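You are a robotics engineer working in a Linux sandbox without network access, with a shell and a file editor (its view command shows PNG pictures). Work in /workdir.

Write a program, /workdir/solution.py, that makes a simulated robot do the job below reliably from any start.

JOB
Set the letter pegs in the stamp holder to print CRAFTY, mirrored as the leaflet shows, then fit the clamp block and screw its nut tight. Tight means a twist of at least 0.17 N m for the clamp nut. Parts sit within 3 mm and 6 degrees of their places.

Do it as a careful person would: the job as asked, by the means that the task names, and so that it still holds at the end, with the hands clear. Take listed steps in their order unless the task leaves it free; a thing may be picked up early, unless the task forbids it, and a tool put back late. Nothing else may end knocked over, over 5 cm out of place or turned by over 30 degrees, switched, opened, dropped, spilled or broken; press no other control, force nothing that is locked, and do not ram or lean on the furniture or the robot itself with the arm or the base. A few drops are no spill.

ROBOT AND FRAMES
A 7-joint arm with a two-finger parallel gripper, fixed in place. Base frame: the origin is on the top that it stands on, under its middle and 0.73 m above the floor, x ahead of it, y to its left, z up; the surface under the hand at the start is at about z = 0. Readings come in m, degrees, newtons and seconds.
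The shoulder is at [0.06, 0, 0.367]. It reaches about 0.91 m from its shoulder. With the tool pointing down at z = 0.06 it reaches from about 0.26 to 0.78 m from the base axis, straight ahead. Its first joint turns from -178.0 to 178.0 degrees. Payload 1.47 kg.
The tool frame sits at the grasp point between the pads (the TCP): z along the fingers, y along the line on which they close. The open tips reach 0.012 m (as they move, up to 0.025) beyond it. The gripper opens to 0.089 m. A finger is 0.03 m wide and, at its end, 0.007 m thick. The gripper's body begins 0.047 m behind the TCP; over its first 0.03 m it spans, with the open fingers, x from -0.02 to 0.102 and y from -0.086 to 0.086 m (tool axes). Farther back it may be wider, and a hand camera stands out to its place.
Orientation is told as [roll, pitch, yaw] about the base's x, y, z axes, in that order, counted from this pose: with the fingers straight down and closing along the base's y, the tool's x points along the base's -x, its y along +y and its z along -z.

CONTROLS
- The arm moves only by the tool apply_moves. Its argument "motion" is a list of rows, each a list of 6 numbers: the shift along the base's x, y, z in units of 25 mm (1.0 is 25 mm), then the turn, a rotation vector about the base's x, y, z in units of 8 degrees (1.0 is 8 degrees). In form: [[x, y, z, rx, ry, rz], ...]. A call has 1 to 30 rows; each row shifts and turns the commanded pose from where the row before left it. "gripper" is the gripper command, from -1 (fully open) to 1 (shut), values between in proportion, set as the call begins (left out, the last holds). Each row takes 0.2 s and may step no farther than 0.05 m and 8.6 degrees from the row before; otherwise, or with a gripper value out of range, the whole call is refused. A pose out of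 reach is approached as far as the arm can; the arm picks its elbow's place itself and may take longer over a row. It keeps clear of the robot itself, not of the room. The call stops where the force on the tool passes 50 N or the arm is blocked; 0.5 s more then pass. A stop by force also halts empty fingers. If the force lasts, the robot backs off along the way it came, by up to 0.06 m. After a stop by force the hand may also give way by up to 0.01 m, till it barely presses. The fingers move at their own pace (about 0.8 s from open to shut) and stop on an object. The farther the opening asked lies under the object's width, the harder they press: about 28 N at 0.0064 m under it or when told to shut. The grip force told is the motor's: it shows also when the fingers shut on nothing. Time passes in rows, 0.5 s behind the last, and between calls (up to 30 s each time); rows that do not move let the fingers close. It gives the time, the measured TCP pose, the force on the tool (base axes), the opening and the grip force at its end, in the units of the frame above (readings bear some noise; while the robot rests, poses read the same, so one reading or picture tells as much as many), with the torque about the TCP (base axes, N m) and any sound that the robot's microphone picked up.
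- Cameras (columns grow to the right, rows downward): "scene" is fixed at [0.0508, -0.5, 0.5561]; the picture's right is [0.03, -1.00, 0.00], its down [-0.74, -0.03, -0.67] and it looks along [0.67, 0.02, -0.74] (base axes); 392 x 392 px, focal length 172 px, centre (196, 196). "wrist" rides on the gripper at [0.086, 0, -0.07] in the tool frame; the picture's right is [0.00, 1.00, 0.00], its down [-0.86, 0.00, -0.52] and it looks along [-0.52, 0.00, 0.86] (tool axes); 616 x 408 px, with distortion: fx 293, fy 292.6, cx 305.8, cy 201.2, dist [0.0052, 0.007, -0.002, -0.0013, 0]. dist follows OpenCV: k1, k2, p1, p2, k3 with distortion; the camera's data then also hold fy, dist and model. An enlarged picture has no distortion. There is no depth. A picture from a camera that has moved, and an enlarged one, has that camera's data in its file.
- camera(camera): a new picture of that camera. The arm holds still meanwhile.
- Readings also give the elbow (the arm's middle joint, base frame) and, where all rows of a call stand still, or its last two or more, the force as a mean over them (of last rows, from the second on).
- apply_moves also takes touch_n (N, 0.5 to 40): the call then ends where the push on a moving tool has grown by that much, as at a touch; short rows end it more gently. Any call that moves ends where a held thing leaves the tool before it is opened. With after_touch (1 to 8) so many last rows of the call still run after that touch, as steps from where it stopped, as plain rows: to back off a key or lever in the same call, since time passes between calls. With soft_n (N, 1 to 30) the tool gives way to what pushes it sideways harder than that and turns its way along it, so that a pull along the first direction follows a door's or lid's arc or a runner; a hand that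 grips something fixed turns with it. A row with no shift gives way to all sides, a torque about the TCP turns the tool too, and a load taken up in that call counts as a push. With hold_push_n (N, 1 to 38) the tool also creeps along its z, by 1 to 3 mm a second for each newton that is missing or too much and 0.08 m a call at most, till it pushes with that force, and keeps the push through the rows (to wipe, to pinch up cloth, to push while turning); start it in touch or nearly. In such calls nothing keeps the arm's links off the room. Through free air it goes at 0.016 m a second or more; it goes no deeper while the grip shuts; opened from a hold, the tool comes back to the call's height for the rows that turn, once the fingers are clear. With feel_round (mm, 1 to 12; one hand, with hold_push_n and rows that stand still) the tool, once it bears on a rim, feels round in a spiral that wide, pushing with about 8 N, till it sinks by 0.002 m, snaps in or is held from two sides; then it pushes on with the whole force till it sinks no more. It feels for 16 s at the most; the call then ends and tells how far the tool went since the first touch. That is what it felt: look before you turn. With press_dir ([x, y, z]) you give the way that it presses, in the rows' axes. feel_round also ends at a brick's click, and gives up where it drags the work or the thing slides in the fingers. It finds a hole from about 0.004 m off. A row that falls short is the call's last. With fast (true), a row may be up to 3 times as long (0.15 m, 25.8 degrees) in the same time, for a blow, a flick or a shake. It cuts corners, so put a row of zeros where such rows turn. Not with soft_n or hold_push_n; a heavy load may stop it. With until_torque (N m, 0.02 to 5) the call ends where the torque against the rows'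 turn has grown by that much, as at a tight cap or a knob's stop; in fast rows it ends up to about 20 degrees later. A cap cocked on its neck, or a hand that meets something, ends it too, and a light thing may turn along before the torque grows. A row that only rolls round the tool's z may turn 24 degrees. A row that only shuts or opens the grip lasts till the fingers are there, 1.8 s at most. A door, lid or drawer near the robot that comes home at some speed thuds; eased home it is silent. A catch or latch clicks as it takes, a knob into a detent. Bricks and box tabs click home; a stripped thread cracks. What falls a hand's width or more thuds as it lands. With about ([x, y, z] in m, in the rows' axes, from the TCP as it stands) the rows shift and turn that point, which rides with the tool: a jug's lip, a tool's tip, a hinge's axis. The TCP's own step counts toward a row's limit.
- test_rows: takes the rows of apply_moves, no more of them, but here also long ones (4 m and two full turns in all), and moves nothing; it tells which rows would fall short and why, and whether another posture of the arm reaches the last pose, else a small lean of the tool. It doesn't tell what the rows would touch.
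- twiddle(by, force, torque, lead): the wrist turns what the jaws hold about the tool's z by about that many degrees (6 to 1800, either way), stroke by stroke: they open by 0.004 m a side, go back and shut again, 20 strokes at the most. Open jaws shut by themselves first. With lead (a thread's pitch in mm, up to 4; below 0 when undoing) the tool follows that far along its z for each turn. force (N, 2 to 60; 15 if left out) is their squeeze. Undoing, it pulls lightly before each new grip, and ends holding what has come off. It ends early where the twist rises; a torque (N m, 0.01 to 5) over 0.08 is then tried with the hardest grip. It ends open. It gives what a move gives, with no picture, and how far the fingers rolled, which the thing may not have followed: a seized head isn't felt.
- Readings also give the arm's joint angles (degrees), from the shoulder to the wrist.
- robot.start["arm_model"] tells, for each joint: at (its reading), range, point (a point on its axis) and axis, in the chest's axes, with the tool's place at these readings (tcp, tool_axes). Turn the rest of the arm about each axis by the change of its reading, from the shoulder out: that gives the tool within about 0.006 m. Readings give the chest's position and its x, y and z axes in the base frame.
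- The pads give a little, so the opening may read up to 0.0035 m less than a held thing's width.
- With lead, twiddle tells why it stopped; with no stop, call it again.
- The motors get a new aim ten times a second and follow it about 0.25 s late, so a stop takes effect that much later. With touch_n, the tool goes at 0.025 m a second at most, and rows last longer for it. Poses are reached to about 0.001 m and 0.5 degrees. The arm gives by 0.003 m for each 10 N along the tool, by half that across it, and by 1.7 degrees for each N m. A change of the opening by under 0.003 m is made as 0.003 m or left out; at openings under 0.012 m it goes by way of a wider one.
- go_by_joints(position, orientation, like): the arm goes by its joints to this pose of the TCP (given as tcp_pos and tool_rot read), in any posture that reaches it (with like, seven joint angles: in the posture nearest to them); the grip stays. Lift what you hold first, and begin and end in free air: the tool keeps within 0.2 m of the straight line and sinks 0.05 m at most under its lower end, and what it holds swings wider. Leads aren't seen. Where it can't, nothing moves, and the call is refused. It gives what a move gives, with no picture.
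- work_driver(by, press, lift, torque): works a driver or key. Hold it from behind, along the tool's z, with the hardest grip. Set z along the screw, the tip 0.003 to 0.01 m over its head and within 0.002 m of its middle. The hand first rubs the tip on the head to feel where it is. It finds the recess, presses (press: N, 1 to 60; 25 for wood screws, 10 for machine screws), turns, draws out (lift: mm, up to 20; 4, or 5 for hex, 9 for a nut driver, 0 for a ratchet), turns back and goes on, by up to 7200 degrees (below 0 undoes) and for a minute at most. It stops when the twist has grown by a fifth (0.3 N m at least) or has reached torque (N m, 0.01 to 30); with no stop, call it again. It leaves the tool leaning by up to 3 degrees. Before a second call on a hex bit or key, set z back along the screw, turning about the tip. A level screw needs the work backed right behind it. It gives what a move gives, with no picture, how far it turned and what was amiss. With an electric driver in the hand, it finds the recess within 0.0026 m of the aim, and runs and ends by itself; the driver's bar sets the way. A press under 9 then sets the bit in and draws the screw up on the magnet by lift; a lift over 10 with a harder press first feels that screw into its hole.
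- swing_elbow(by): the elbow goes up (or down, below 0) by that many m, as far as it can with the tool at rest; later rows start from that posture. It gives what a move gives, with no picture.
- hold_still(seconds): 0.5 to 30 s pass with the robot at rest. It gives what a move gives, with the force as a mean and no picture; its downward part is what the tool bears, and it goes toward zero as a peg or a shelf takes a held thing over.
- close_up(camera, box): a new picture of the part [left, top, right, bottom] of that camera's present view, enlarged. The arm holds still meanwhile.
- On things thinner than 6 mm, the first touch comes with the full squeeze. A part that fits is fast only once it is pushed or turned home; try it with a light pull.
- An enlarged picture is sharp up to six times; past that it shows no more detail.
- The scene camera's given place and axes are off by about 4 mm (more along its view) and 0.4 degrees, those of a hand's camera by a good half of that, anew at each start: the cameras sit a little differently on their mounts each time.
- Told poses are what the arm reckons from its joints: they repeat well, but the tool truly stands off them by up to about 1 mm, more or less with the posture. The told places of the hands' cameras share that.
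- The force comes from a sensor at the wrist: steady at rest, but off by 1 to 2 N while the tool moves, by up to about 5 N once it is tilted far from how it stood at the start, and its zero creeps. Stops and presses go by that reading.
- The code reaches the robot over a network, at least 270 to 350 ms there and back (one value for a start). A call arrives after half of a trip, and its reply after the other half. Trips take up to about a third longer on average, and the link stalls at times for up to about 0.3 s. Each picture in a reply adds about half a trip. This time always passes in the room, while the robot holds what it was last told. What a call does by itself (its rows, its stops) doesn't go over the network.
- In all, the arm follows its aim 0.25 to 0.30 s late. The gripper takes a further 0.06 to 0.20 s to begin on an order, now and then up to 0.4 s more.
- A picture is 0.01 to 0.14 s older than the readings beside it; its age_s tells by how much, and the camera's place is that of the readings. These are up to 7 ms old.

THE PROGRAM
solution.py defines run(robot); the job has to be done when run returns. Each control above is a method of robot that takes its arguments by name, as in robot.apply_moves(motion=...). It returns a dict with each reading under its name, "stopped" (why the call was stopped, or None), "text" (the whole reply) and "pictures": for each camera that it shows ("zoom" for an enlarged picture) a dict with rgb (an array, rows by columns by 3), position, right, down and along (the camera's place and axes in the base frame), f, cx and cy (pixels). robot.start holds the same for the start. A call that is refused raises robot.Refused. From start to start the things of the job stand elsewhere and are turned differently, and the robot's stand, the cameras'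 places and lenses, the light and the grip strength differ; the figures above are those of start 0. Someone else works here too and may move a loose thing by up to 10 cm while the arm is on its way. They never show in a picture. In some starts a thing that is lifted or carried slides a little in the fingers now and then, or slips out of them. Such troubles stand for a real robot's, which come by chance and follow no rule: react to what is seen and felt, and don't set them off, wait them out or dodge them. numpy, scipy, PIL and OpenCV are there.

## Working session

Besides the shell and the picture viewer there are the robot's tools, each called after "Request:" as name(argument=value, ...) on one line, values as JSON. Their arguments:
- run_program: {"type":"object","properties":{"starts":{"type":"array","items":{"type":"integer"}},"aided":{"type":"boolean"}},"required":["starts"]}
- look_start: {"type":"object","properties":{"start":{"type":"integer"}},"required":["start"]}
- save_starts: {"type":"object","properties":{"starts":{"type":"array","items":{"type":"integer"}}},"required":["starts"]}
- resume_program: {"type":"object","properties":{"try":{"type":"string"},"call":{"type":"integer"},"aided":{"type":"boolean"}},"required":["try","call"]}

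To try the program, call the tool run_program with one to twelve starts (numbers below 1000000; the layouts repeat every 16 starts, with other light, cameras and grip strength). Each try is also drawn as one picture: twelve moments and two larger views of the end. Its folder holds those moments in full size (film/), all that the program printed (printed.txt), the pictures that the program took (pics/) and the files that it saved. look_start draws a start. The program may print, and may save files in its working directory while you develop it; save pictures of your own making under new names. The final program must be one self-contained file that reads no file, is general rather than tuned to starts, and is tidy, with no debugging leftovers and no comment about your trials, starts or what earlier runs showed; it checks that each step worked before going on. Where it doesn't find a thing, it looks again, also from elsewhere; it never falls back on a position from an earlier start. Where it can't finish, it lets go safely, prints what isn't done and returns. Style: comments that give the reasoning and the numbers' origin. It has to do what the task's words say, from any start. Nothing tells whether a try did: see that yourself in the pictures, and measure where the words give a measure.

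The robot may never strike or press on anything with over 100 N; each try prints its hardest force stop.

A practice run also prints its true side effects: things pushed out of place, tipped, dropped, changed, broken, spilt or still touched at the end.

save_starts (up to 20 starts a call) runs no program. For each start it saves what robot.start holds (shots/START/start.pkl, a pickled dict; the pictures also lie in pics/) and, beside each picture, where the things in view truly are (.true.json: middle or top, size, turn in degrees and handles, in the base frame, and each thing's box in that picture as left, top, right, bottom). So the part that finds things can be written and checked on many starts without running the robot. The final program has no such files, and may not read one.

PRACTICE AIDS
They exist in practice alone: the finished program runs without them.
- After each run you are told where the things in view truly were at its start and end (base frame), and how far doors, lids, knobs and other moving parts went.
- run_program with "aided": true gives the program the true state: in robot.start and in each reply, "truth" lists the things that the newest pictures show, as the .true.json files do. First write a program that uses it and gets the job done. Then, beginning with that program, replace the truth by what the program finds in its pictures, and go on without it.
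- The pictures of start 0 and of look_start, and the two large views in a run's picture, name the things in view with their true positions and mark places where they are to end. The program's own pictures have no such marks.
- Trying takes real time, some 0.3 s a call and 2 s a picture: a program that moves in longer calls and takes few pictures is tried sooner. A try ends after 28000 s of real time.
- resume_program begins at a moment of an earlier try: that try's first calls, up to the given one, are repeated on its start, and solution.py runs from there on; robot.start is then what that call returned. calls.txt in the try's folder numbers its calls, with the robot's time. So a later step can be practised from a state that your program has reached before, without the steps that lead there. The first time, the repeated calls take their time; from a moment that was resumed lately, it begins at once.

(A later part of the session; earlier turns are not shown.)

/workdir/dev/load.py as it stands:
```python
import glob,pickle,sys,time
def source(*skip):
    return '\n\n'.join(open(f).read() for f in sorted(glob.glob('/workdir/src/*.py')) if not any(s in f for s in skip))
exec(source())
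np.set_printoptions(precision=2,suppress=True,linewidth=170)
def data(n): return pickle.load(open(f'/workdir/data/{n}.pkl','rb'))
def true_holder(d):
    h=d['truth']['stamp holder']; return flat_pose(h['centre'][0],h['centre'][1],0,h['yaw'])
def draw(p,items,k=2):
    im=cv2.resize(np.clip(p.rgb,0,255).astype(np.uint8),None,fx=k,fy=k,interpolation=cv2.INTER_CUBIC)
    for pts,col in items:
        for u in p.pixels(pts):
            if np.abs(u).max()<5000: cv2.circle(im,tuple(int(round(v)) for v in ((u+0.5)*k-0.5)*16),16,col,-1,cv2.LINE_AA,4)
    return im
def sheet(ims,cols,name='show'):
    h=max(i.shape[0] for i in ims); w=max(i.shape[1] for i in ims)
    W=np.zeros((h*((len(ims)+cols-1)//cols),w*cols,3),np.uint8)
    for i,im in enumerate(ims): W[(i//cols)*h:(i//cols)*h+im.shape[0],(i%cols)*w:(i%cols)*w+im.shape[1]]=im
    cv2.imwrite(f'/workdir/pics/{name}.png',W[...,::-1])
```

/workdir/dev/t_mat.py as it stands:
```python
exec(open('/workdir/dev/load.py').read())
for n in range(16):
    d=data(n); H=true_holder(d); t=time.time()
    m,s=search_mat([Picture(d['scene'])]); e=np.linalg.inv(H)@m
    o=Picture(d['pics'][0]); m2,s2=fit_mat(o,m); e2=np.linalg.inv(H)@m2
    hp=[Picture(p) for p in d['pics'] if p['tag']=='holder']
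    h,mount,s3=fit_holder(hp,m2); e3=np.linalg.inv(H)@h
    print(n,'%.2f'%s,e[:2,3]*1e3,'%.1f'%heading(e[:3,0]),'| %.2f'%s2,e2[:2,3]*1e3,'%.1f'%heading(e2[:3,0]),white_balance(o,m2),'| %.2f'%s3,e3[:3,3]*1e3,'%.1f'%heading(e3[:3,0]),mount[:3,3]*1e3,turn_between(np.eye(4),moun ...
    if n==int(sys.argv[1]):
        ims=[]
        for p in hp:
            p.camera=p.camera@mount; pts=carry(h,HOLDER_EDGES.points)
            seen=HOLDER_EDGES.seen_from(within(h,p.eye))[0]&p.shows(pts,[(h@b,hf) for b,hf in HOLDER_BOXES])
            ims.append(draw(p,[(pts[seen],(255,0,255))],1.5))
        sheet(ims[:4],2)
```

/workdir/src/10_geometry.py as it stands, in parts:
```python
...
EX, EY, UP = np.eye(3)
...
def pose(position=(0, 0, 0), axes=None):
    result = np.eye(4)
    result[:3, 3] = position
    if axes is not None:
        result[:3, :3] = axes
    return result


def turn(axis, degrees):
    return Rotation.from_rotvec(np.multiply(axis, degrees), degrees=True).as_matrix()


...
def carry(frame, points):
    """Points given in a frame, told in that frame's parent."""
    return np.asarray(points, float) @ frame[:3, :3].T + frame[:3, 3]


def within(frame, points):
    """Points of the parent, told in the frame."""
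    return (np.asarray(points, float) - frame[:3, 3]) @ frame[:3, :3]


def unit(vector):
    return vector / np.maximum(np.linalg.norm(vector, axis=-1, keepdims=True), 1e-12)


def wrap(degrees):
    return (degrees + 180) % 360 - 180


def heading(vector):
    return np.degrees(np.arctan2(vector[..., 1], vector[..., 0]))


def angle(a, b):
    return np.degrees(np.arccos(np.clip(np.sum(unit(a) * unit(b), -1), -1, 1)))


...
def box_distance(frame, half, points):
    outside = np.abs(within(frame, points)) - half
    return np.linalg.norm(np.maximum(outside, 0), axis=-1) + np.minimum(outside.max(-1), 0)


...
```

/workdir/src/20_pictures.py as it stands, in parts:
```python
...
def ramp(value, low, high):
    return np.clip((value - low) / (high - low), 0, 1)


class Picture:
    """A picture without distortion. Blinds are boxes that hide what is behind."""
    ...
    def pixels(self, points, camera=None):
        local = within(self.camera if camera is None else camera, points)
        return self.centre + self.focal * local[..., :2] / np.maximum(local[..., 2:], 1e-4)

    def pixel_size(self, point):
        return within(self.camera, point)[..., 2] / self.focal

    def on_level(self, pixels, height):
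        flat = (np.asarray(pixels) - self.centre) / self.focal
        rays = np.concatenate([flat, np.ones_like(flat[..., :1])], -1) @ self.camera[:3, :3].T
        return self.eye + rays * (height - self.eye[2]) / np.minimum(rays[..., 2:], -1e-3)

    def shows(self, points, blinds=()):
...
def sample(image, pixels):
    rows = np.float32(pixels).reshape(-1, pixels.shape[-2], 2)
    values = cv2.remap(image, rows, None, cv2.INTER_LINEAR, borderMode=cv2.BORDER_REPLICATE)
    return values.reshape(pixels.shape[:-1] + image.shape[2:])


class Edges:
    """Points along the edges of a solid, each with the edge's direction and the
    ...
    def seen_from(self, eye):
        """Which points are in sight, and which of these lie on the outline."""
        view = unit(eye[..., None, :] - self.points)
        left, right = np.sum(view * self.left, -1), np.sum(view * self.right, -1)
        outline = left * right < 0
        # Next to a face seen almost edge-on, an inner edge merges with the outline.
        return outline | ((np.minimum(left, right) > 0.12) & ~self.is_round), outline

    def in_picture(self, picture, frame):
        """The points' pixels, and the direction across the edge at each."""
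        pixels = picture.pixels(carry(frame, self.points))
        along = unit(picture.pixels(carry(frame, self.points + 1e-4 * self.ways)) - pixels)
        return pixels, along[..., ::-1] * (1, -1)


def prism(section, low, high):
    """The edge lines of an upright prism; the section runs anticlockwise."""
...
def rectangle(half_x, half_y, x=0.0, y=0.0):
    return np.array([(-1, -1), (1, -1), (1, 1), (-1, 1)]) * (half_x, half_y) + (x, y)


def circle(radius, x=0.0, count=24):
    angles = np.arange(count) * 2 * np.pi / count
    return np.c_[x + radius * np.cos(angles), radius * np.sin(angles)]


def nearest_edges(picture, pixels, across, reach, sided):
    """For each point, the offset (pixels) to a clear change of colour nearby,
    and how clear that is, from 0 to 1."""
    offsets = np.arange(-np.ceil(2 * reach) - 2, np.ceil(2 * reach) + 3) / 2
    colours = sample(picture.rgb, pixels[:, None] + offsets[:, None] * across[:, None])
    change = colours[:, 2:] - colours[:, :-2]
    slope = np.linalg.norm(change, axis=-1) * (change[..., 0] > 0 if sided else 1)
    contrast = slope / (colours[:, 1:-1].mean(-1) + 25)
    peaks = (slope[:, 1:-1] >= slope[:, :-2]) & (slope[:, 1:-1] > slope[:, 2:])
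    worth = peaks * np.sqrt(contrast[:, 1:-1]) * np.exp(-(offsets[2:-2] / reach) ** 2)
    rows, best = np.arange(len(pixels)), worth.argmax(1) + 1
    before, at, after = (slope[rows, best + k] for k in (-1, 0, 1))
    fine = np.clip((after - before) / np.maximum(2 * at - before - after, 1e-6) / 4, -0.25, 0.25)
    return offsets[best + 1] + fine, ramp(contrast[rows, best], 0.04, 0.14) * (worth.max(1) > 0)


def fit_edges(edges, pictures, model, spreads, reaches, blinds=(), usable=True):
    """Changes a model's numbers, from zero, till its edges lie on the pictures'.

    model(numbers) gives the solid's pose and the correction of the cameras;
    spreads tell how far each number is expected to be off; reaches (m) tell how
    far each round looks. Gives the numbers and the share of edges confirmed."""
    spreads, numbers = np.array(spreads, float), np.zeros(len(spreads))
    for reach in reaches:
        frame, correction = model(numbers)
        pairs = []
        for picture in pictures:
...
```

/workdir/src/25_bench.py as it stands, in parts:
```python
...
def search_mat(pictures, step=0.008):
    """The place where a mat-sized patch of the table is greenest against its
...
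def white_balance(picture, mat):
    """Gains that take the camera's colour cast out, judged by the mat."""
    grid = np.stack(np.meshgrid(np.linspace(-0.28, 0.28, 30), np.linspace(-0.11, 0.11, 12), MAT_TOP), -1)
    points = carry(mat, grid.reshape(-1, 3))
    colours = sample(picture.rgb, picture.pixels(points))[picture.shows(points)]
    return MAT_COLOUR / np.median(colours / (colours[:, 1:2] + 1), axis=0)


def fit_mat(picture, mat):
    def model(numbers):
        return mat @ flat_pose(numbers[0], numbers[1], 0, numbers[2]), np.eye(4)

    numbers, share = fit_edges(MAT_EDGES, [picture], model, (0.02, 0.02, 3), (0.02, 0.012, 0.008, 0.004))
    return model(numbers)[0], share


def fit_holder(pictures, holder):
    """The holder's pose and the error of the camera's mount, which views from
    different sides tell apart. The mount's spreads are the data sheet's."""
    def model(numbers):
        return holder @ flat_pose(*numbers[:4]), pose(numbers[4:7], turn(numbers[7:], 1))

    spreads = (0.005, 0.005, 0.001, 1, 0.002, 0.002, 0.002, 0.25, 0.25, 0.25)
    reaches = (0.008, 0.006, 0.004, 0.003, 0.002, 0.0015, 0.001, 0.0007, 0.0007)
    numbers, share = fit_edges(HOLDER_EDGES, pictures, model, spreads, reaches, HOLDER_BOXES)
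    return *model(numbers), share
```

View /workdir/pics/show.png

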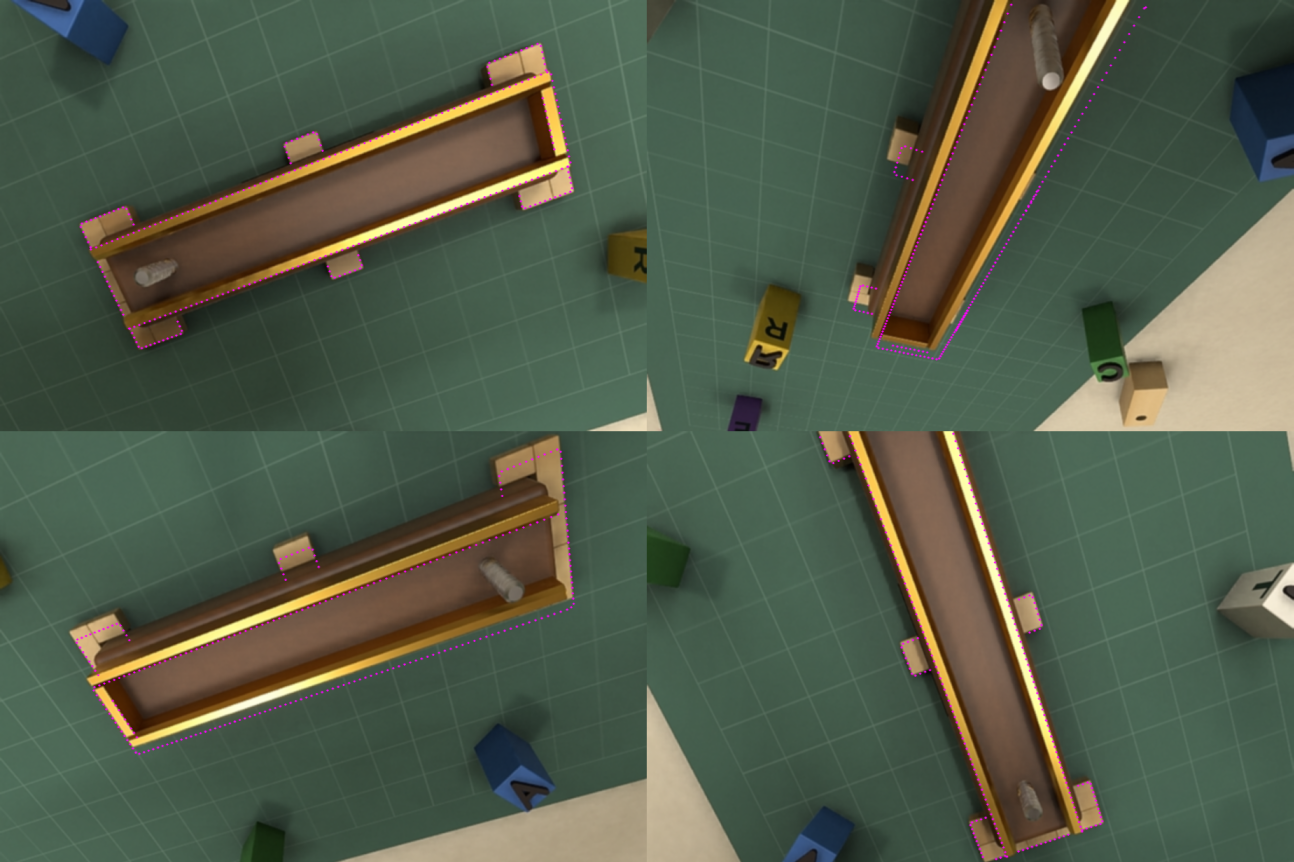

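```bash
cd /workdir && python3 - <<'EOF'
s=open('src/20_pictures.py').read()
a=s.index('def nearest_edges'); b=s.index('def fit_edges')
s=s[:a]+'''def nearest_edges(picture, pixels, across, reach, sided):
    """For each point, the offset (pixels) to a change of colour nearby, and how
    clear that is, from 0 to 1. The points first vote for a common shift, so that
    they don't settle on different ones of several parallel edges."""
    steps = int(3 * reach) + 3
    offsets = np.arange(-steps, steps + 1) / 2
    colours = sample(picture.rgb, pixels[:, None] + offsets[:, None] * across[:, None])
    change = np.gradient(colours, axis=1) * 2
    slope = np.linalg.norm(change, axis=-1) * (change[..., 0] > 0 if sided else 1)
    contrast = slope / (colours.mean(-1) + 25)
    rows = np.arange(len(pixels))

    shifts = np.stack(np.meshgrid(*[np.linspace(-reach, reach, 31)] * 2), -1).reshape(-1, 2)
    expected = shifts[np.linalg.norm(shifts, axis=1) <= reach] @ across.T
    votes = np.minimum(contrast, 0.2)[rows, np.round(2 * expected).astype(int) + steps].sum(1)
    expected = expected[votes.argmax()]

    worth = np.sqrt(contrast) * np.exp(-((offsets - expected[:, None]) / max(reach / 2, 1.5)) ** 2)
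    worth = worth[:, 1:-1] * (slope[:, 1:-1] >= slope[:, :-2]) * (slope[:, 1:-1] > slope[:, 2:])
    best = worth.argmax(1) + 1
    before, at, after = (slope[rows, best + k] for k in (-1, 0, 1))
    fine = np.clip((after - before) / np.maximum(2 * at - before - after, 1e-6) / 4, -0.25, 0.25)
    return offsets[best] + fine, ramp(contrast[rows, best], 0.04, 0.14) * (worth.max(1) > 0)


'''+s[b:]
open('src/20_pictures.py','w').write(s)
s=open('src/25_bench.py').read()
s=s.replace("reaches = (0.008, 0.006, 0.004, 0.003, 0.002, 0.0015, 0.001, 0.0007, 0.0007)","reaches = (0.012, 0.006, 0.003, 0.0015, 0.001, 0.0007)")
s=s.replace("0.002, 0.002, 0.002, 0.25","0.002, 0.002, 0.004, 0.25")
open('src/25_bench.py','w').write(s)
EOF
python3 dev/t_mat.py 3 | cut -d'|' -f2-
```

```text
 1.00 [-2.24  0.1 ] -0.1 [0.92 1.01 1.15] | 0.90 [-0.03 -0.43  0.53] -0.1 [-0.32 -0.2   0.21] [-0.03 -0.13 -0.03] 0.2s
 0.57 [3.74 3.89] -0.0 [0.9  1.01 1.23] | 0.92 [ 0.44 -0.62  0.44] -0.2 [-0.9  -0.39 -6.39] [ 0.18 -0.17  0.13] 0.2s
 0.95 [-0.45  3.38] 0.2 [0.87 1.01 1.19] | 0.93 [0.1  0.66 0.91] -0.2 [ 1.35 -0.46 -2.28] [ 0.09 -0.28  0.22] 0.2s
 0.50 [-7.42 -0.12] -0.2 [0.9  1.01 1.24] | 0.84 [ 0.47 -1.17 -0.23] -0.2 [ 1.51 -2.7   8.48] [0.14 0.15 0.19] 0.2s
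 0.98 [-0.29  4.07] 0.1 [0.96 1.01 1.18] | 0.88 [-0.16  0.53  0.06] -0.2 [ 1.01 -2.8   0.19] [ 0.11 -0.2   0.26] 0.2s
 0.96 [-0.55 -1.95] 0.1 [0.91 1.01 1.19] | 0.92 [ 0.22 -0.7  -0.75] 0.3 [-0.85 -1.38  1.41] [-0.08 -0.02 -0.07] 0.2s
 0.99 [-1.73  0.82] 0.3 [0.91 1.01 1.21] | 0.88 [ 0.38 -0.56 -0.48] 0.4 [-0.96 -1.57  0.24] [ 0.08  0.1  -0.15] 0.2s
 0.92 [-1.01  0.09] -0.1 [0.94 1.01 1.19] | 0.87 [ 0.07 -0.32  0.48] -0.2 [-1.8   0.84  0.18] [-0.04  0.18  0.27] 0.2s
 0.60 [ 0.88 -2.93] -0.2 [0.91 1.01 1.17] | 0.88 [-0.25 -0.24  0.67] -0.5 [-1.44 -1.15  5.81] [-0.06 -0.18  0.22] 0.2s
 0.94 [-4.53 -4.9 ] -0.2 [0.87 1.01 1.21] | 0.89 [ 0.61 -0.39  0.08] -0.2 [-1.61  2.64  2.8 ] [-0.08 -0.27 -0.01] 0.2s
 0.83 [0.15 3.91] -0.2 [0.95 1.01 1.15] | 0.93 [0.18 0.7  1.19] -0.4 [-0.08  3.07 -0.05] [-0.01 -0.08  0.4 ] 0.2s
 0.98 [ 0.02 -2.36] 0.1 [0.89 1.01 1.15] | 0.92 [-0.13  0.44 -0.23] -0.0 [-2.14  0.83  4.11] [0.02 0.17 0.21] 0.2s
 0.83 [-2.66 -1.58] -0.2 [0.95 1.01 1.16] | 0.90 [-0.36  0.23  0.9 ] -0.4 [-0.89  0.39 -0.84] [-0.12 -0.21  0.21] 0.2s
 0.99 [ 2.   -3.49] -0.1 [0.92 1.01 1.19] | 0.86 [-0.37  1.56 -0.69] -0.5 [-0.22  3.27  4.65] [0.09 0.15 0.57] 0.2s
 0.78 [ 0.64 -0.95] -0.0 [0.94 1.01 1.14] | 0.91 [-0.42  0.21  1.02] -0.3 [-0.68 -2.56  3.08] [ 0.12 -0.14  0.2 ] 0.2s
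 0.84 [3.37 1.44] 0.1 [0.91 1.01 1.19] | 0.89 [ 0.08 -0.02 -0.16] 0.2 [ 1.66 -0.49 -1.8 ] [ 0.13 -0.02 -0.05] 0.2s
```

```bash
cd /workdir && cat > src/30_parts.py <<'EOF'
# ---------------------------------------------------------------- the parts

def arc_stroke():
    angles = np.radians(np.linspace(-132, 132, 12))
    return np.c_[-0.7 + 5.2 * np.cos(angles), 6.4 * np.sin(angles)]


# The raised, mirrored letters as strokes (mm), seen from above with their tops toward +y.
STEM = [(4.5, -6.5), (4.5, 6.5)]
BOWL = [(4.5, 6.5), (-2, 6.5), (-4.4, 3.2), (-2, 0), (4.5, 0)]
BARS = [[(4.5, 6.5), (-4.5, 6.5)], [(4.5, 0), (-2.9, 0)]]
STROKES = {
    "C": [arc_stroke()],
    "R": [STEM, BOWL, [(0.2, 0), (-4.5, -6.4)]],
    "A": [[(-4.5, -6.5), (0, 6.5), (4.5, -6.5)], [(-2.9, -2.2), (2.9, -2.2)]],
    "F": [STEM, *BARS],
    "T": [BARS[0], [(0, 6.5), (0, -6.4)]],
    "Y": [[(-4.5, 6.5), (0, 0.3), (4.5, 6.5)], [(0, 0.3), (0, -6.4)]],
    "P": [STEM, BOWL],
    "E": [STEM, *BARS, [(4.5, -6.5), (-4.5, -6.5)]]}
HOLE_X = 0.013      # the block's hole, from the block's middle


class Kind:
    """What one part looks like. Its own z is up when it sits in the holder.

    colour is (hue, hue tolerance, least saturation, most saturation); marks are
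    dark points (letter or holes) on the top and the underside; twins are the turns
    that leave its outline the same, and rests the ways in which it can lie."""

    def __init__(self, name, section, half_height, colour, marks, twins, rests):
        self.name, self.colour, self.marks = name, colour, marks
        self.twins, self.rests = twins, rests
        self.is_round = len(section) > 4
        self.half = np.r_[section.max(0), half_height]
        self.edges = Edges(prism(section, -half_height, half_height), 0.002)
        self.sparse_edges = Edges(prism(section, -half_height, half_height), 0.005)
        # The skin: points on the faces, 2 mm in from the edges, with their normals.
        edges = Edges(prism(section, -half_height, half_height), 0.005)
        rim = ~edges.is_round
        self.skin = np.vstack([(edges.points - 0.002 * edges.right)[rim], (edges.points - 0.002 * edges.left)[rim]])
        self.normals = np.vstack([edges.left[rim], edges.right[rim]])

    def likeness(self, rgb):
        hsv = cv2.cvtColor(np.float32(rgb).reshape(-1, 1, 3), cv2.COLOR_RGB2HSV).reshape(rgb.shape)
        hue, tolerance, least, most = self.colour
        return (ramp(-np.abs(wrap(hsv[..., 0] - hue)), -1.6 * tolerance, -tolerance)
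                * ramp(hsv[..., 1], least - 0.1, least) * ramp(-hsv[..., 1], -most - 0.1, -most))

    def depth_below(self, axes):
        """How far the part reaches below its middle when it is turned so."""
        return -(self.edges.points @ axes[..., 2, :, None]).min((-2, -1))


def peg(letter, colour):
    points = np.vstack([np.linspace(a, b, 2 + int(np.linalg.norm(np.subtract(a, b))))[:-1]
                        for stroke in STROKES[letter] for a, b in zip(stroke, stroke[1:])]) / 1000
    return Kind(f"peg {letter}", rectangle(0.008, 0.010), 0.017, colour, np.c_[points, np.full(len(points), 0.019)],
                twins=[np.eye(3), *(turn(axis, 180) for axis in (EX, EY, UP))],
                rests=[np.eye(3), turn(EX, 90), turn(EY, 90)])


def holes(x, half_height):
    return np.array([(*point, z) for z in (-half_height, half_height) for point in circle(0.002, x, 8)])


# From the closed end to the stud. Seen from above the word runs from right to left, as on the leaflet.
PEGS = [peg("Y", (1, 10, 0.45, 1)), peg("T", (0, 200, 0, 0.17)), peg("F", (25, 7, 0.5, 1)),
        peg("A", (220, 14, 0.45, 1)), peg("R", (48, 7, 0.45, 1)), peg("C", (124, 22, 0.3, 1))]
SPARE_PEGS = [peg("P", (332, 16, 0.25, 0.55)), peg("E", (262, 16, 0.3, 1))]
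BLOCK = Kind("clamp block", rectangle(0.025, 0.010), 0.010, (38, 14, 0.15, 0.5), holes(HOLE_X, 0.010),
             twins=[turn(EX, roll) @ turn(UP, yaw) for roll in (0, 90) for yaw in (0, 180)],
             rests=[np.eye(3), turn(EY, 90)])
NUT = Kind("clamp nut", circle(0.0123), 0.006, (42, 9, 0.5, 1), holes(0, 0.006),
           twins=[np.eye(3)], rests=[np.eye(3), turn(EX, 90)])
KINDS = [*PEGS, BLOCK, NUT, *SPARE_PEGS]


class Sighting:
    """A part's pose as found in a picture, and how well the picture bears it out."""

    def __init__(self, kind, frame, picture, edge_share):
        self.kind, self.picture = kind, picture
        twins = [frame @ pose(axes=twin) for twin in kind.twins]
        marks = [self.mark_contrast(twin) for twin in twins]
        self.frame = twins[int(np.argmax(marks))]

        eye, points = within(frame, picture.eye), carry(frame, kind.skin)
        facing = np.maximum(np.sum(unit(eye - kind.skin) * kind.normals, -1), 0)
        weight = facing * picture.shows(points)
        inside = weight @ kind.likeness(sample(picture.rgb, picture.pixels(points))) / (weight.sum() + 1e-6)
        rim = kind.edges.points[kind.edges.seen_from(eye)[1]]
        outside = kind.likeness(sample(picture.rgb, picture.pixels(carry(frame, rim + 0.004 * unit(rim))))).mean()
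        self.in_sight = weight.sum() / facing.sum()
        self.terms = np.array([edge_share, inside, outside, max(marks), self.in_sight])
        self.score = (0.55 * edge_share + 0.3 * inside - 0.1 * outside + 0.3 * max(marks)) * ramp(self.in_sight, 0.2, 0.9)

    def mark_contrast(self, frame):
        """Up to 0.5 if the marks in sight are dark, down to -0.5 if they are not,
        and 0 if they face away."""
        kind, picture, total = self.kind, self.picture, 0.0
        eye = within(frame, picture.eye)
        for side in (-1, 1):
            marks = carry(frame, kind.marks[kind.marks[:, 2] * side > 0])
            face = carry(frame, kind.skin[kind.normals[:, 2] * side > 0.5])
            if len(marks):
                bright = np.percentile(sample(picture.rgb, picture.pixels(face)).max(-1), 70) + 1
                dark = ramp(-sample(picture.rgb, picture.pixels(marks)).max(-1) / bright, -0.85, -0.65)
                facing = ramp(side * unit(eye)[2], 0.0, 0.3)
                total += facing * np.mean((dark - 0.5) * picture.shows(marks))
        return total


def likely_pixels(picture, kind, allowed, count):
    """Pixels about which the picture has the part's colour and stands out from its surroundings."""
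    small = cv2.resize(picture.rgb, None, fx=0.25, fy=0.25, interpolation=cv2.INTER_AREA)
    pixels = np.stack(np.meshgrid(*map(np.arange, small.shape[1::-1])), -1) * 4 + 1.5
    points = picture.on_level(pixels, 0.018)
    millimetre = 0.001 / 4 / np.median(picture.pixel_size(points))
    around = cv2.medianBlur(np.uint8(np.clip(small, 0, 255)), 2 * int(35 * millimetre) + 1)
    odd = ramp(np.linalg.norm(small - around, axis=-1) / (around.mean(-1) + 25), 0.1, 0.3)
    evidence = cv2.GaussianBlur(kind.likeness(small) * odd * allowed(points), (0, 0), 7 * millimetre)
    found = []
    while len(found) < count and evidence.max() > 0.12:
        best = np.unravel_index(evidence.argmax(), evidence.shape)
        found.append(pixels[best])
        evidence[np.linalg.norm(points - points[best], axis=-1) < 0.022] = 0
    return found


class Patch:
    """A square of a picture, redrawn at about 1 mm a pixel for trying many poses."""

    HALF, SLIDE = 64, 14

    def __init__(self, picture, kind, pixel):
        self.picture, self.kind, self.pixel = picture, kind, pixel
        self.scale = 0.001 / picture.pixel_size(picture.on_level(pixel, 0.018))
        grid = np.stack(np.meshgrid(*[np.arange(-self.HALF, self.HALF + 1)] * 2), -1)
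        rgb = sample(cv2.GaussianBlur(picture.rgb, (0, 0), 0.4 * self.scale), pixel + self.scale * grid)
        down, right = np.gradient(np.log(rgb + 20), axis=(0, 1))
        layers = []
        for direction in np.arange(8) * np.pi / 8:
            # The change across this direction less that along it, so that grain and spots don't count.
            cos, sin = np.cos(direction), np.sin(direction)
            net = np.linalg.norm(cos * right + sin * down, axis=-1) - np.linalg.norm(cos * down - sin * right, axis=-1)
            layers.append(cv2.GaussianBlur(cv2.dilate(ramp(net, 0.015, 0.09), np.ones((2, 2))), (0, 0), 0.9))
        layers.append(cv2.GaussianBlur(kind.likeness(rgb), (0, 0), 1))
        size = 2 * self.SLIDE + 1
        self.windows = np.lib.stride_tricks.sliding_window_view(np.float32(layers), (size, size), (1, 2))[..., ::2, ::2]

    def mean_at(self, layers, pixels, weights):
        """The layers' mean over the pixels, for every slide of 2 mm steps."""
        corner = np.round((pixels - self.pixel) / self.scale).astype(int) + self.HALF - self.SLIDE
        corner = np.clip(corner, 0, self.windows.shape[1] - 1)
        return self.windows[layers, corner[:, 1], corner[:, 0]][weights].mean(0)

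    def best_of(self, turns, support):
        """The best pose with one of the turns, resting at the height of the support."""
        kind, picture, found = self.kind, self.picture, []
        for axes in turns:
            height = support + kind.depth_below(axes)
            frame = pose(picture.on_level(self.pixel, height), axes)
            eye = within(frame, picture.eye)
            pixels, across = kind.sparse_edges.in_picture(picture, frame)
            layers = np.round(heading(across) / 22.5).astype(int) % 8
            score = 2 * self.mean_at(layers, pixels, kind.sparse_edges.seen_from(eye)[0]) + self.mean_at(
                8, picture.pixels(carry(frame, kind.skin)), np.sum(unit(eye - kind.skin) * kind.normals, -1) > 0.2)
            slide = 2 * np.array(np.unravel_index(score.argmax(), score.shape))[::-1] - self.SLIDE
            found.append((score.max(), pose(picture.on_level(self.pixel + slide * self.scale, height), axes)))
        return max(found, key=lambda each: each[0])


def refine(picture, kind, frame, leaning):
    """Fits a resting part's edges; only one that leans may change its tilt."""
    support = frame[2, 3] - kind.depth_below(frame[:3, :3])

    def model(numbers):
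        axes = turn(numbers[2:], 1) @ frame[:3, :3]
        return pose((*(frame[:2, 3] + numbers[:2]), support + kind.depth_below(axes)), axes), np.eye(4)

    tilt = 10 if leaning else 1e-3
    numbers, share = fit_edges(kind.edges, [picture], model, (0.005, 0.005, tilt, tilt, 10),
                               (0.003, 0.002, 0.0012, 0.0008))
    return Sighting(kind, model(numbers)[0], picture, share)


def beyond_mat(mat, point):
    """How far a point lies outside the mat, and the direction of the nearest edge."""
    local = within(mat, point)[:2]
    side = np.argmax(np.abs(local) - MAT_HALF)
    return abs(local[side]) - MAT_HALF[side], np.cross(UP, mat[:3, side]) * np.sign(local[side])


def sight_part(picture, kind, pixel, mat):
    """The best pose for a part seen about this pixel: on the mat, on the table,
    or leaning from the mat's edge down to the table."""
    patch = Patch(picture, kind, pixel)
    beyond, edge = beyond_mat(mat, picture.on_level(pixel, 0.015))
    tries = []
    for rest in kind.rests:
        yaws = [0] if kind.is_round and rest[2, 2] > 0.5 else range(0, 180, 10)
        turns = [turn(UP, yaw) @ rest for yaw in yaws]
        tries += [(*patch.best_of(turns, support), False) for support, possible
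                  in ((MAT_TOP, beyond < 0.015), (0, beyond > -0.015)) if possible]
        if -0.015 < beyond < 0.03:
            tries += [(*patch.best_of([turn(edge, lean) @ axes for axes in turns], 0), True) for lean in (12, 26, 42)]
    tries.sort(key=lambda each: -each[0])
    sightings = []
    for score, frame, leaning in tries[:5]:
        if score > 0.75 * tries[0][0]:
            sighting = refine(picture, kind, frame, leaning)
            sighting.score -= implausible(sighting, mat)
            sightings.append(sighting)
    return max(sightings, key=lambda each: each.score)


def implausible(sighting, mat):
    """A handicap for a pose that sinks into the mat, floats, or leans at all."""
    frame, kind = sighting.frame, sighting.kind
    points = carry(frame, kind.edges.points)
    clearance = box_distance(mat, np.r_[MAT_HALF, MAT_TOP], points).min()
    if np.abs(frame[2, :3]).max() < 0.9999:
        return 0.05 + 0.1 * ramp(abs(clearance), 0.002, 0.005)
    if points[:, 2].min() > MAT_TOP / 2:
        return 0.2 * ramp(beyond_mat(mat, frame[:3, 3])[0], 0.001, 0.004)
    return 0.2 * ramp(-clearance, 0.001, 0.004)
EOF
cat > dev/calib.py <<'EOF'
exec(open('/workdir/dev/load.py').read())
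out={}
for n in range(16):
    d=data(n); m,s=search_mat([Picture(d['scene'])]); o=Picture(d['pics'][0]); m2,s2=fit_mat(o,m); g=white_balance(o,m2)
    h,mount,s3=fit_holder([Picture(p) for p in d['pics'] if p['tag']=='holder'],m2); out[n]=(h,mount,g)
pickle.dump(out,open('/workdir/data/calib.pkl','wb'))
EOF
cat >> dev/load.py <<'EOF'
NAMES=dict(zip(['red','white','orange','blue','yellow','green','block','nut','pink','purple'],KINDS))
def kind_of(name): return next(k for c,k in NAMES.items() if c in name.split())
def true_name(kind): c=next(c for c,k in NAMES.items() if k is kind); return 'clamp '+c if c in('block','nut') else c+' letter peg'
def crop(p,s,size=150,extra=(),span=0.04):
    k=s.kind; c=p.pixels(s.frame[:3,3]); r=span/p.pixel_size(s.frame[:3,3]); z=size/2/r
    M=np.array([[z,0,size/2-z*c[0]],[0,z,size/2-z*c[1]]]); im=cv2.warpAffine(np.clip(p.rgb,0,255).astype(np.uint8),M,(size,size),flags=cv2.INTER_CUBIC)
    seen=k.edges.seen_from(within(s.frame,p.eye))[0]
    for pts,col in ((k.edges.points[seen],(255,0,255)),(k.marks[k.marks[:,2]*within(s.frame,p.eye)[2]>0][::2],(0,255,255))):
        for u in p.pixels(carry(s.frame,pts)): cv2.circle(im,tuple(int(v) for v in (M@np.r_[u,1])*16),8,col,-1,cv2.LINE_AA,4)
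    for i,t in enumerate(extra): cv2.putText(im,t,(2,11+12*i),0,0.36,(255,255,0),1)
    return im
EOF
cat > dev/t_hover.py <<'EOF'
exec(open('/workdir/dev/load.py').read())
C=pickle.load(open('/workdir/data/calib.pkl','rb')); ims=[]; rows=[]; t0=time.time()
for n in range(16):
    d=data(n); h,mount,g=C[n]; mat=h.copy(); mat[2,3]=0
    for p in d['pics']:
        if 'peg' in p['tag'] or 'clamp' in p['tag']:
            k=kind_of(p['tag']); T=d['truth'][p['tag']]; pic=Picture(p,mount,g); c=np.array(T['centre'])
            px=likely_pixels(pic,k,lambda q:np.linalg.norm(q-c,axis=-1)<0.035,1)
            if not px: print(n,k.name,'no seed'); continue
            s=sight_part(pic,k,px[0],mat); ctr=carry(s.frame,(0,0,0.001 if 'peg' in k.name else 0)); e=(ctr-c)*1e3
            tilt=angle(s.frame[:3,2],UP); dy=wrap(heading(s.frame[:3,0])-T['yaw'])
            if k is NUT: dy=0
            if k in (NUT,BLOCK): tilt=min(tilt,180-tilt)
            bad=np.linalg.norm(e)>2.5 or abs(tilt-T['tilt'])>4 or (abs(dy)>3 and T['tilt']<45) or s.score<0.65
            rows.append([*e,dy*(T['tilt']<5),s.score,*s.terms])
            if bad or T['tilt']>2:
                print(n,k.name,'BAD' if bad else '',e,'tilt %.0f/%d dy %.0f sc %.2f'%(tilt,T['tilt'],dy,s.score),s.terms); ims.append(crop(pic,s,220,[f'{n} {k.name} {s.score:.2f}']))
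rows=np.array(rows); print(len(rows),np.median(rows,0),rows.std(0),rows.min(0),time.time()-t0); sheet(ims[:40],8)
EOF
python3 dev/calib.py && python3 dev/t_hover.py
```

```text
0 peg T BAD [-3.12 -1.97 -2.  ] tilt 180/0 dy -90 sc 0.53 [0.55 1.   0.7  0.   1.  ]
0 peg R BAD [2.25 1.05 0.  ] tilt 0/0 dy -180 sc 0.64 [0.76 0.62 0.   0.13 1.  ]
1 peg Y  [-1.73  0.21  0.  ] tilt 90/90 dy -0 sc 0.75 [0.8  1.   0.   0.01 1.  ]
2 clamp block  [0.61 0.4  0.  ] tilt 90/90 dy -1 sc 0.78 [ 0.89  1.    0.06 -0.01  1.  ]
2 clamp nut no seed
3 peg A  [-0.64 -0.42  0.  ] tilt 90/90 dy -0 sc 0.66 [0.66 1.   0.   0.01 1.  ]
4 peg R BAD [1.74 0.78 0.  ] tilt 90/90 dy 143 sc 0.55 [0.52 0.89 0.   0.   1.  ]
7 clamp nut BAD [ 1.86 -0.01  2.64] tilt 42/41 dy 0 sc 0.71 [0.68 0.79 0.   0.5  1.  ]
7 clamp block  [-0.75  0.32 -0.99] tilt 7/8 dy 0 sc 0.81 [0.77 0.99 0.07 0.5  1.  ]
8 peg C  [-0.34 -0.24  0.  ] tilt 90/90 dy 179 sc 0.75 [0.83 1.   0.   0.   1.  ]
9 peg A BAD [ 1.45 -0.54  0.  ] tilt 0/0 dy -178 sc 0.65 [0.68 0.77 0.   0.15 1.  ]
11 peg A BAD [1.14 1.07 0.  ] tilt 90/90 dy -63 sc 0.63 [0.7 0.8 0.  0.  1. ]
11 clamp nut  [-0.47 -0.23  1.14] tilt 11/12 dy 0 sc 0.82 [0.83 0.87 0.   0.5  1.  ]
12 peg C  [0.19 0.1  0.  ] tilt 90/90 dy -23 sc 0.80 [0.93 0.98 0.   0.   1.  ]
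12 peg R  [-0.41 -0.55  0.  ] tilt 90/90 dy 162 sc 0.68 [0.69 1.   0.   0.   1.  ]
13 clamp block BAD [ 0.11 -2.41  0.95] tilt 2/0 dy -0 sc 0.58 [0.53 0.96 0.   0.5  1.  ]
13 clamp nut BAD [-0.65 -2.47  0.  ] tilt 0/0 dy 0 sc 0.65 [0.82 0.17 0.   0.5  1.  ]
13 peg F BAD [-1.44 -2.61  0.  ] tilt 90/90 dy 0 sc 0.71 [0.49 0.98 0.   0.5  1.  ]
14 peg A  [-0.61 -0.07  0.  ] tilt 90/90 dy 73 sc 0.85 [1. 1. 0. 0. 1.]
159 [-0.03 -0.19  0.   -0.2   0.87  0.83  0.96  0.    0.5   1.  ] [ 0.76  0.72  0.3  21.1   0.09  0.12  0.1   0.07  0.13  0.  ] [  -3.12   -2.61   -2.   -179.74    0.53    0.49    0.17    0.     -0.01    1.  ] 7.105074167251587
```

View /workdir/pics/show.png

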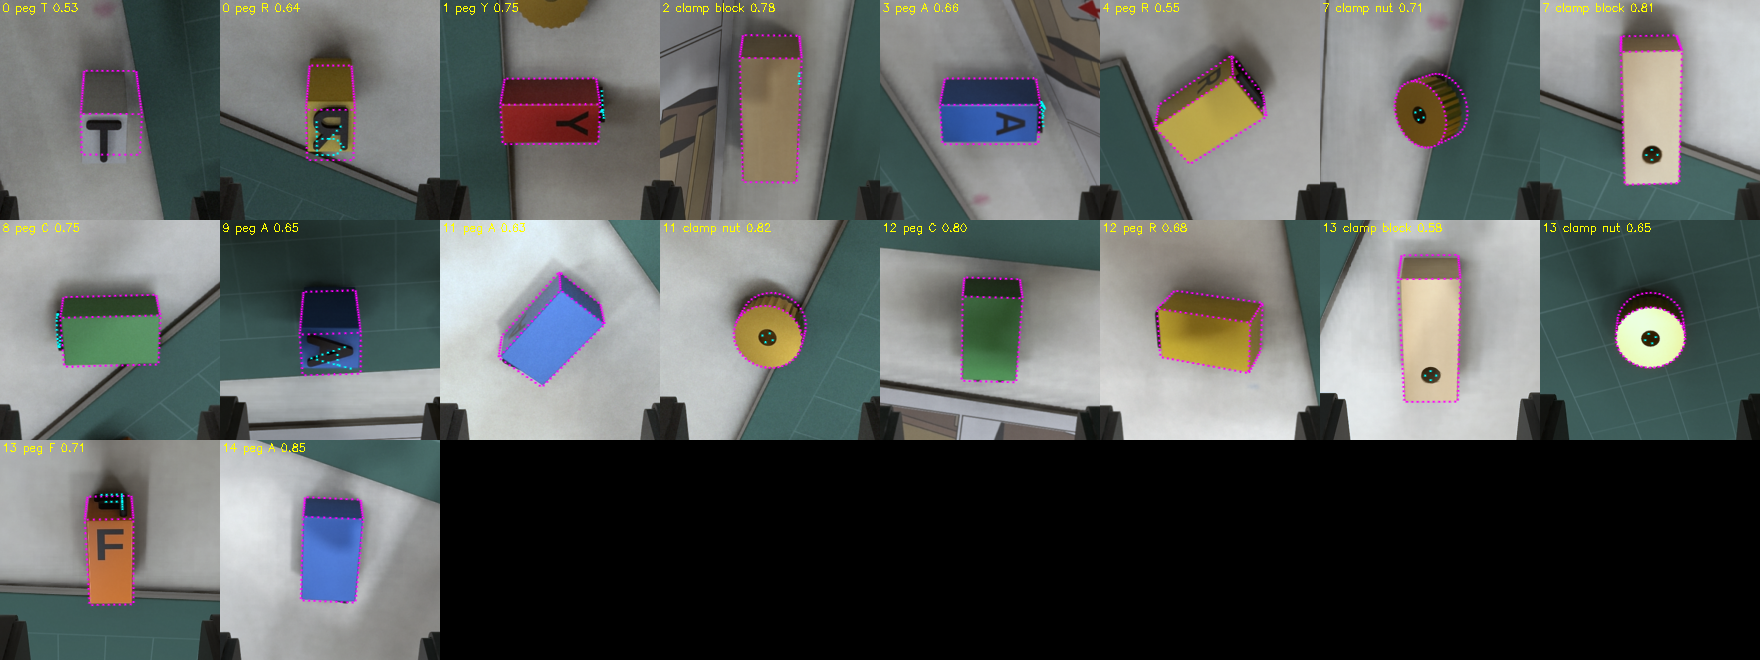

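```bash
cd /workdir && cat > dev/t_look.py <<'EOF'
exec(open('/workdir/dev/load.py').read())
C=pickle.load(open('/workdir/data/calib.pkl','rb')); ims=[]
for n in range(16):
    d=data(n); h,mount,g=C[n]
    for name in sys.argv[1:]:
        c=np.array(d['truth'][name]['centre']); row=[]
        for p in sorted(d['pics'],key=lambda p:p['tag']!=name):
            pic=Picture(p,mount,g)
            if p['tag'] in (name,'survey','over') and pic.shows(c[None])[0] and len(row)<3:
                u=pic.pixels(c); r=0.03/pic.pixel_size(c); z=55/r
                row.append(cv2.warpAffine(np.clip(pic.rgb,0,255).astype(np.uint8),np.array([[z,0,55-z*u[0]],[0,z,55-z*u[1]]]),(110,110),flags=cv2.INTER_CUBIC))
        ims.append(np.vstack(row+[np.zeros((110,110,3),np.uint8)]*(3-len(row))))
k=len(sys.argv)-1
sheet([ims[i*k+j] for j in range(k) for i in range(16)],16)
EOF
python3 dev/t_look.py 'clamp nut' 'white letter peg' 'clamp block'
```

```text
(no output)
```

View /workdir/pics/show.png

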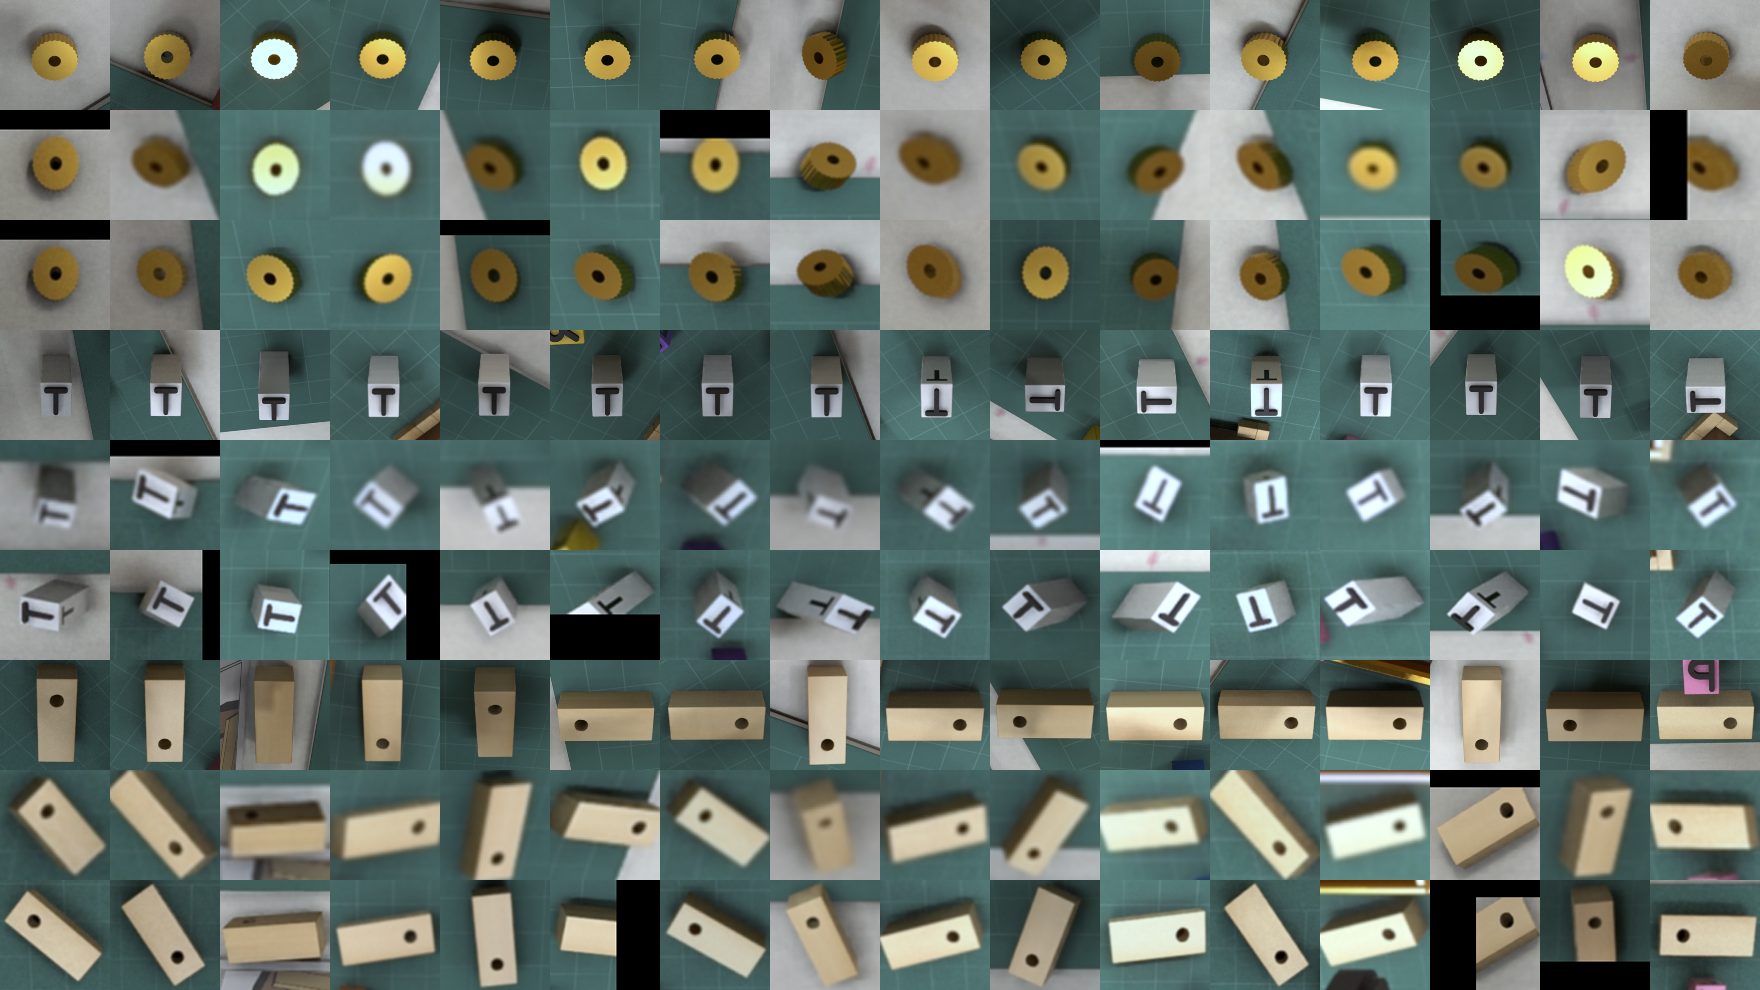

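```bash
cd /workdir && python3 - <<'EOF'
s=open('src/30_parts.py').read()
s=s.replace('''        return (ramp(-np.abs(wrap(hsv[..., 0] - hue)), -1.6 * tolerance, -tolerance)
                * ramp(hsv[..., 1], least - 0.1, least) * ramp(-hsv[..., 1], -most - 0.1, -most))
''','''        match = (ramp(np.abs(wrap(hsv[..., 0] - hue)), 1.6 * tolerance, tolerance)
                 * ramp(hsv[..., 1], least - 0.1, least) * ramp(hsv[..., 1], most + 0.1, most))
        # Brass and pale wood lose their colour where they are overexposed.
        return np.maximum(match, 0.8 * ramp(rgb[..., 1], 205, 230) * (30 < hue < 50))
''')
s=s.replace('''        layers.append(cv2.GaussianBlur(kind.likeness(rgb), (0, 0), 1))
''','''        bright = rgb.max(-1) + 1
        dark = ramp(bright / cv2.morphologyEx(bright, cv2.MORPH_CLOSE, np.ones((9, 9))), 0.9, 0.6)
        layers += [cv2.GaussianBlur(layer, (0, 0), 0.8) for layer in (kind.likeness(rgb), dark - 0.4)]
''')
s=s.replace('''            slide = 2 * np.array(''','''            marks = [np.zeros_like(score)]
            for twin in kind.twins:
                facing = kind.marks[:, 2] * unit(eye @ twin)[2] > 0.3 * kind.half[2]
                if facing.any():
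                    marks.append(self.mean_at(9, picture.pixels(carry(frame, kind.marks @ twin.T)), facing))
            score = score + 1.5 * np.max(marks, 0)
            slide = 2 * np.array(''')
s=s.replace("(0.003, 0.002, 0.0012, 0.0008))","(0.002, 0.0015, 0.001, 0.0008))")
s=s.replace("dark = ramp(-sample(picture.rgb, picture.pixels(marks)).max(-1) / bright, -0.85, -0.65)","dark = ramp(sample(picture.rgb, picture.pixels(marks)).max(-1) / bright, 0.85, 0.65)")
open('src/30_parts.py','w').write(s)
EOF
python3 dev/t_hover.py
```

```text
0 peg T BAD [-0.22  1.88  0.  ] tilt 0/0 dy 1 sc 0.54 [0.5  1.   1.   0.22 1.  ]
1 peg Y  [-1.72  0.21  0.  ] tilt 90/90 dy -0 sc 0.75 [0.81 1.   0.   0.01 1.  ]
2 clamp block  [0.61 0.4  0.  ] tilt 90/90 dy -1 sc 0.78 [ 0.88  1.    0.06 -0.01  1.  ]
3 peg A  [-0.63 -0.43  0.  ] tilt 90/90 dy -0 sc 0.67 [0.67 1.   0.   0.01 1.  ]
4 peg R BAD [-0.28 -0.74  2.  ] tilt 90/90 dy -143 sc 0.62 [0.46 0.9  0.   0.32 1.  ]
5 peg C BAD [-1.75  1.53  0.  ] tilt 0/0 dy 179 sc 0.54 [0.5  0.73 0.   0.16 1.  ]
6 peg Y BAD [-0.77 -0.26  0.  ] tilt 0/0 dy -4 sc 0.74 [0.57 0.94 0.   0.5  1.  ]
7 clamp nut BAD [ 1.86 -0.02  2.64] tilt 42/41 dy 0 sc 0.71 [0.68 0.77 0.   0.5  1.  ]
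7 clamp block  [-0.76  0.32 -1.  ] tilt 7/8 dy 0 sc 0.82 [0.78 0.99 0.07 0.5  1.  ]
8 peg C  [-0.35 -0.23  0.  ] tilt 90/90 dy -0 sc 0.75 [0.82 1.   0.   0.   1.  ]
9 peg A BAD [ 1.45 -0.52  0.  ] tilt 0/0 dy -178 sc 0.64 [0.67 0.78 0.   0.15 1.  ]
11 peg A BAD [1.17 1.06 0.  ] tilt 90/90 dy -100 sc 0.61 [0.66 0.8  0.   0.   1.  ]
11 peg E BAD [0.45 0.27 0.  ] tilt 0/0 dy -0 sc 0.65 [0.42 0.88 0.   0.5  1.  ]
11 clamp nut  [-0.64 -0.25  1.31] tilt 11/12 dy 0 sc 0.82 [0.84 0.87 0.   0.5  1.  ]
12 peg C  [0.18 0.1  0.  ] tilt 90/90 dy -23 sc 0.80 [0.93 0.98 0.   0.   1.  ]
12 peg R  [-0.41 -0.55  0.  ] tilt 90/90 dy 157 sc 0.68 [0.69 1.   0.   0.   1.  ]
13 clamp block BAD [-12.71  -7.16  15.  ] tilt 90/0 dy -9 sc 0.54 [0.26 0.85 0.09 0.5  1.  ]
13 clamp nut BAD [-0.63 -2.49  0.  ] tilt 0/0 dy 0 sc 0.82 [0.79 0.79 0.   0.5  1.  ]
13 peg F BAD [-1.   -2.53  0.  ] tilt 90/90 dy -1 sc 0.74 [0.54 0.98 0.   0.5  1.  ]
14 peg A  [-0.61 -0.07  0.  ] tilt 90/90 dy 69 sc 0.85 [1. 1. 0. 0. 1.]
160 [-0.09 -0.18  0.   -0.14  0.88  0.82  0.95  0.    0.5   1.  ] [ 1.21  0.89  1.22 19.99  0.09  0.13  0.07  0.09  0.12  0.  ] [ -12.71   -7.16   -1.   -178.14    0.54    0.26    0.64    0.     -0.01    1.  ] 7.996939659118652
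```

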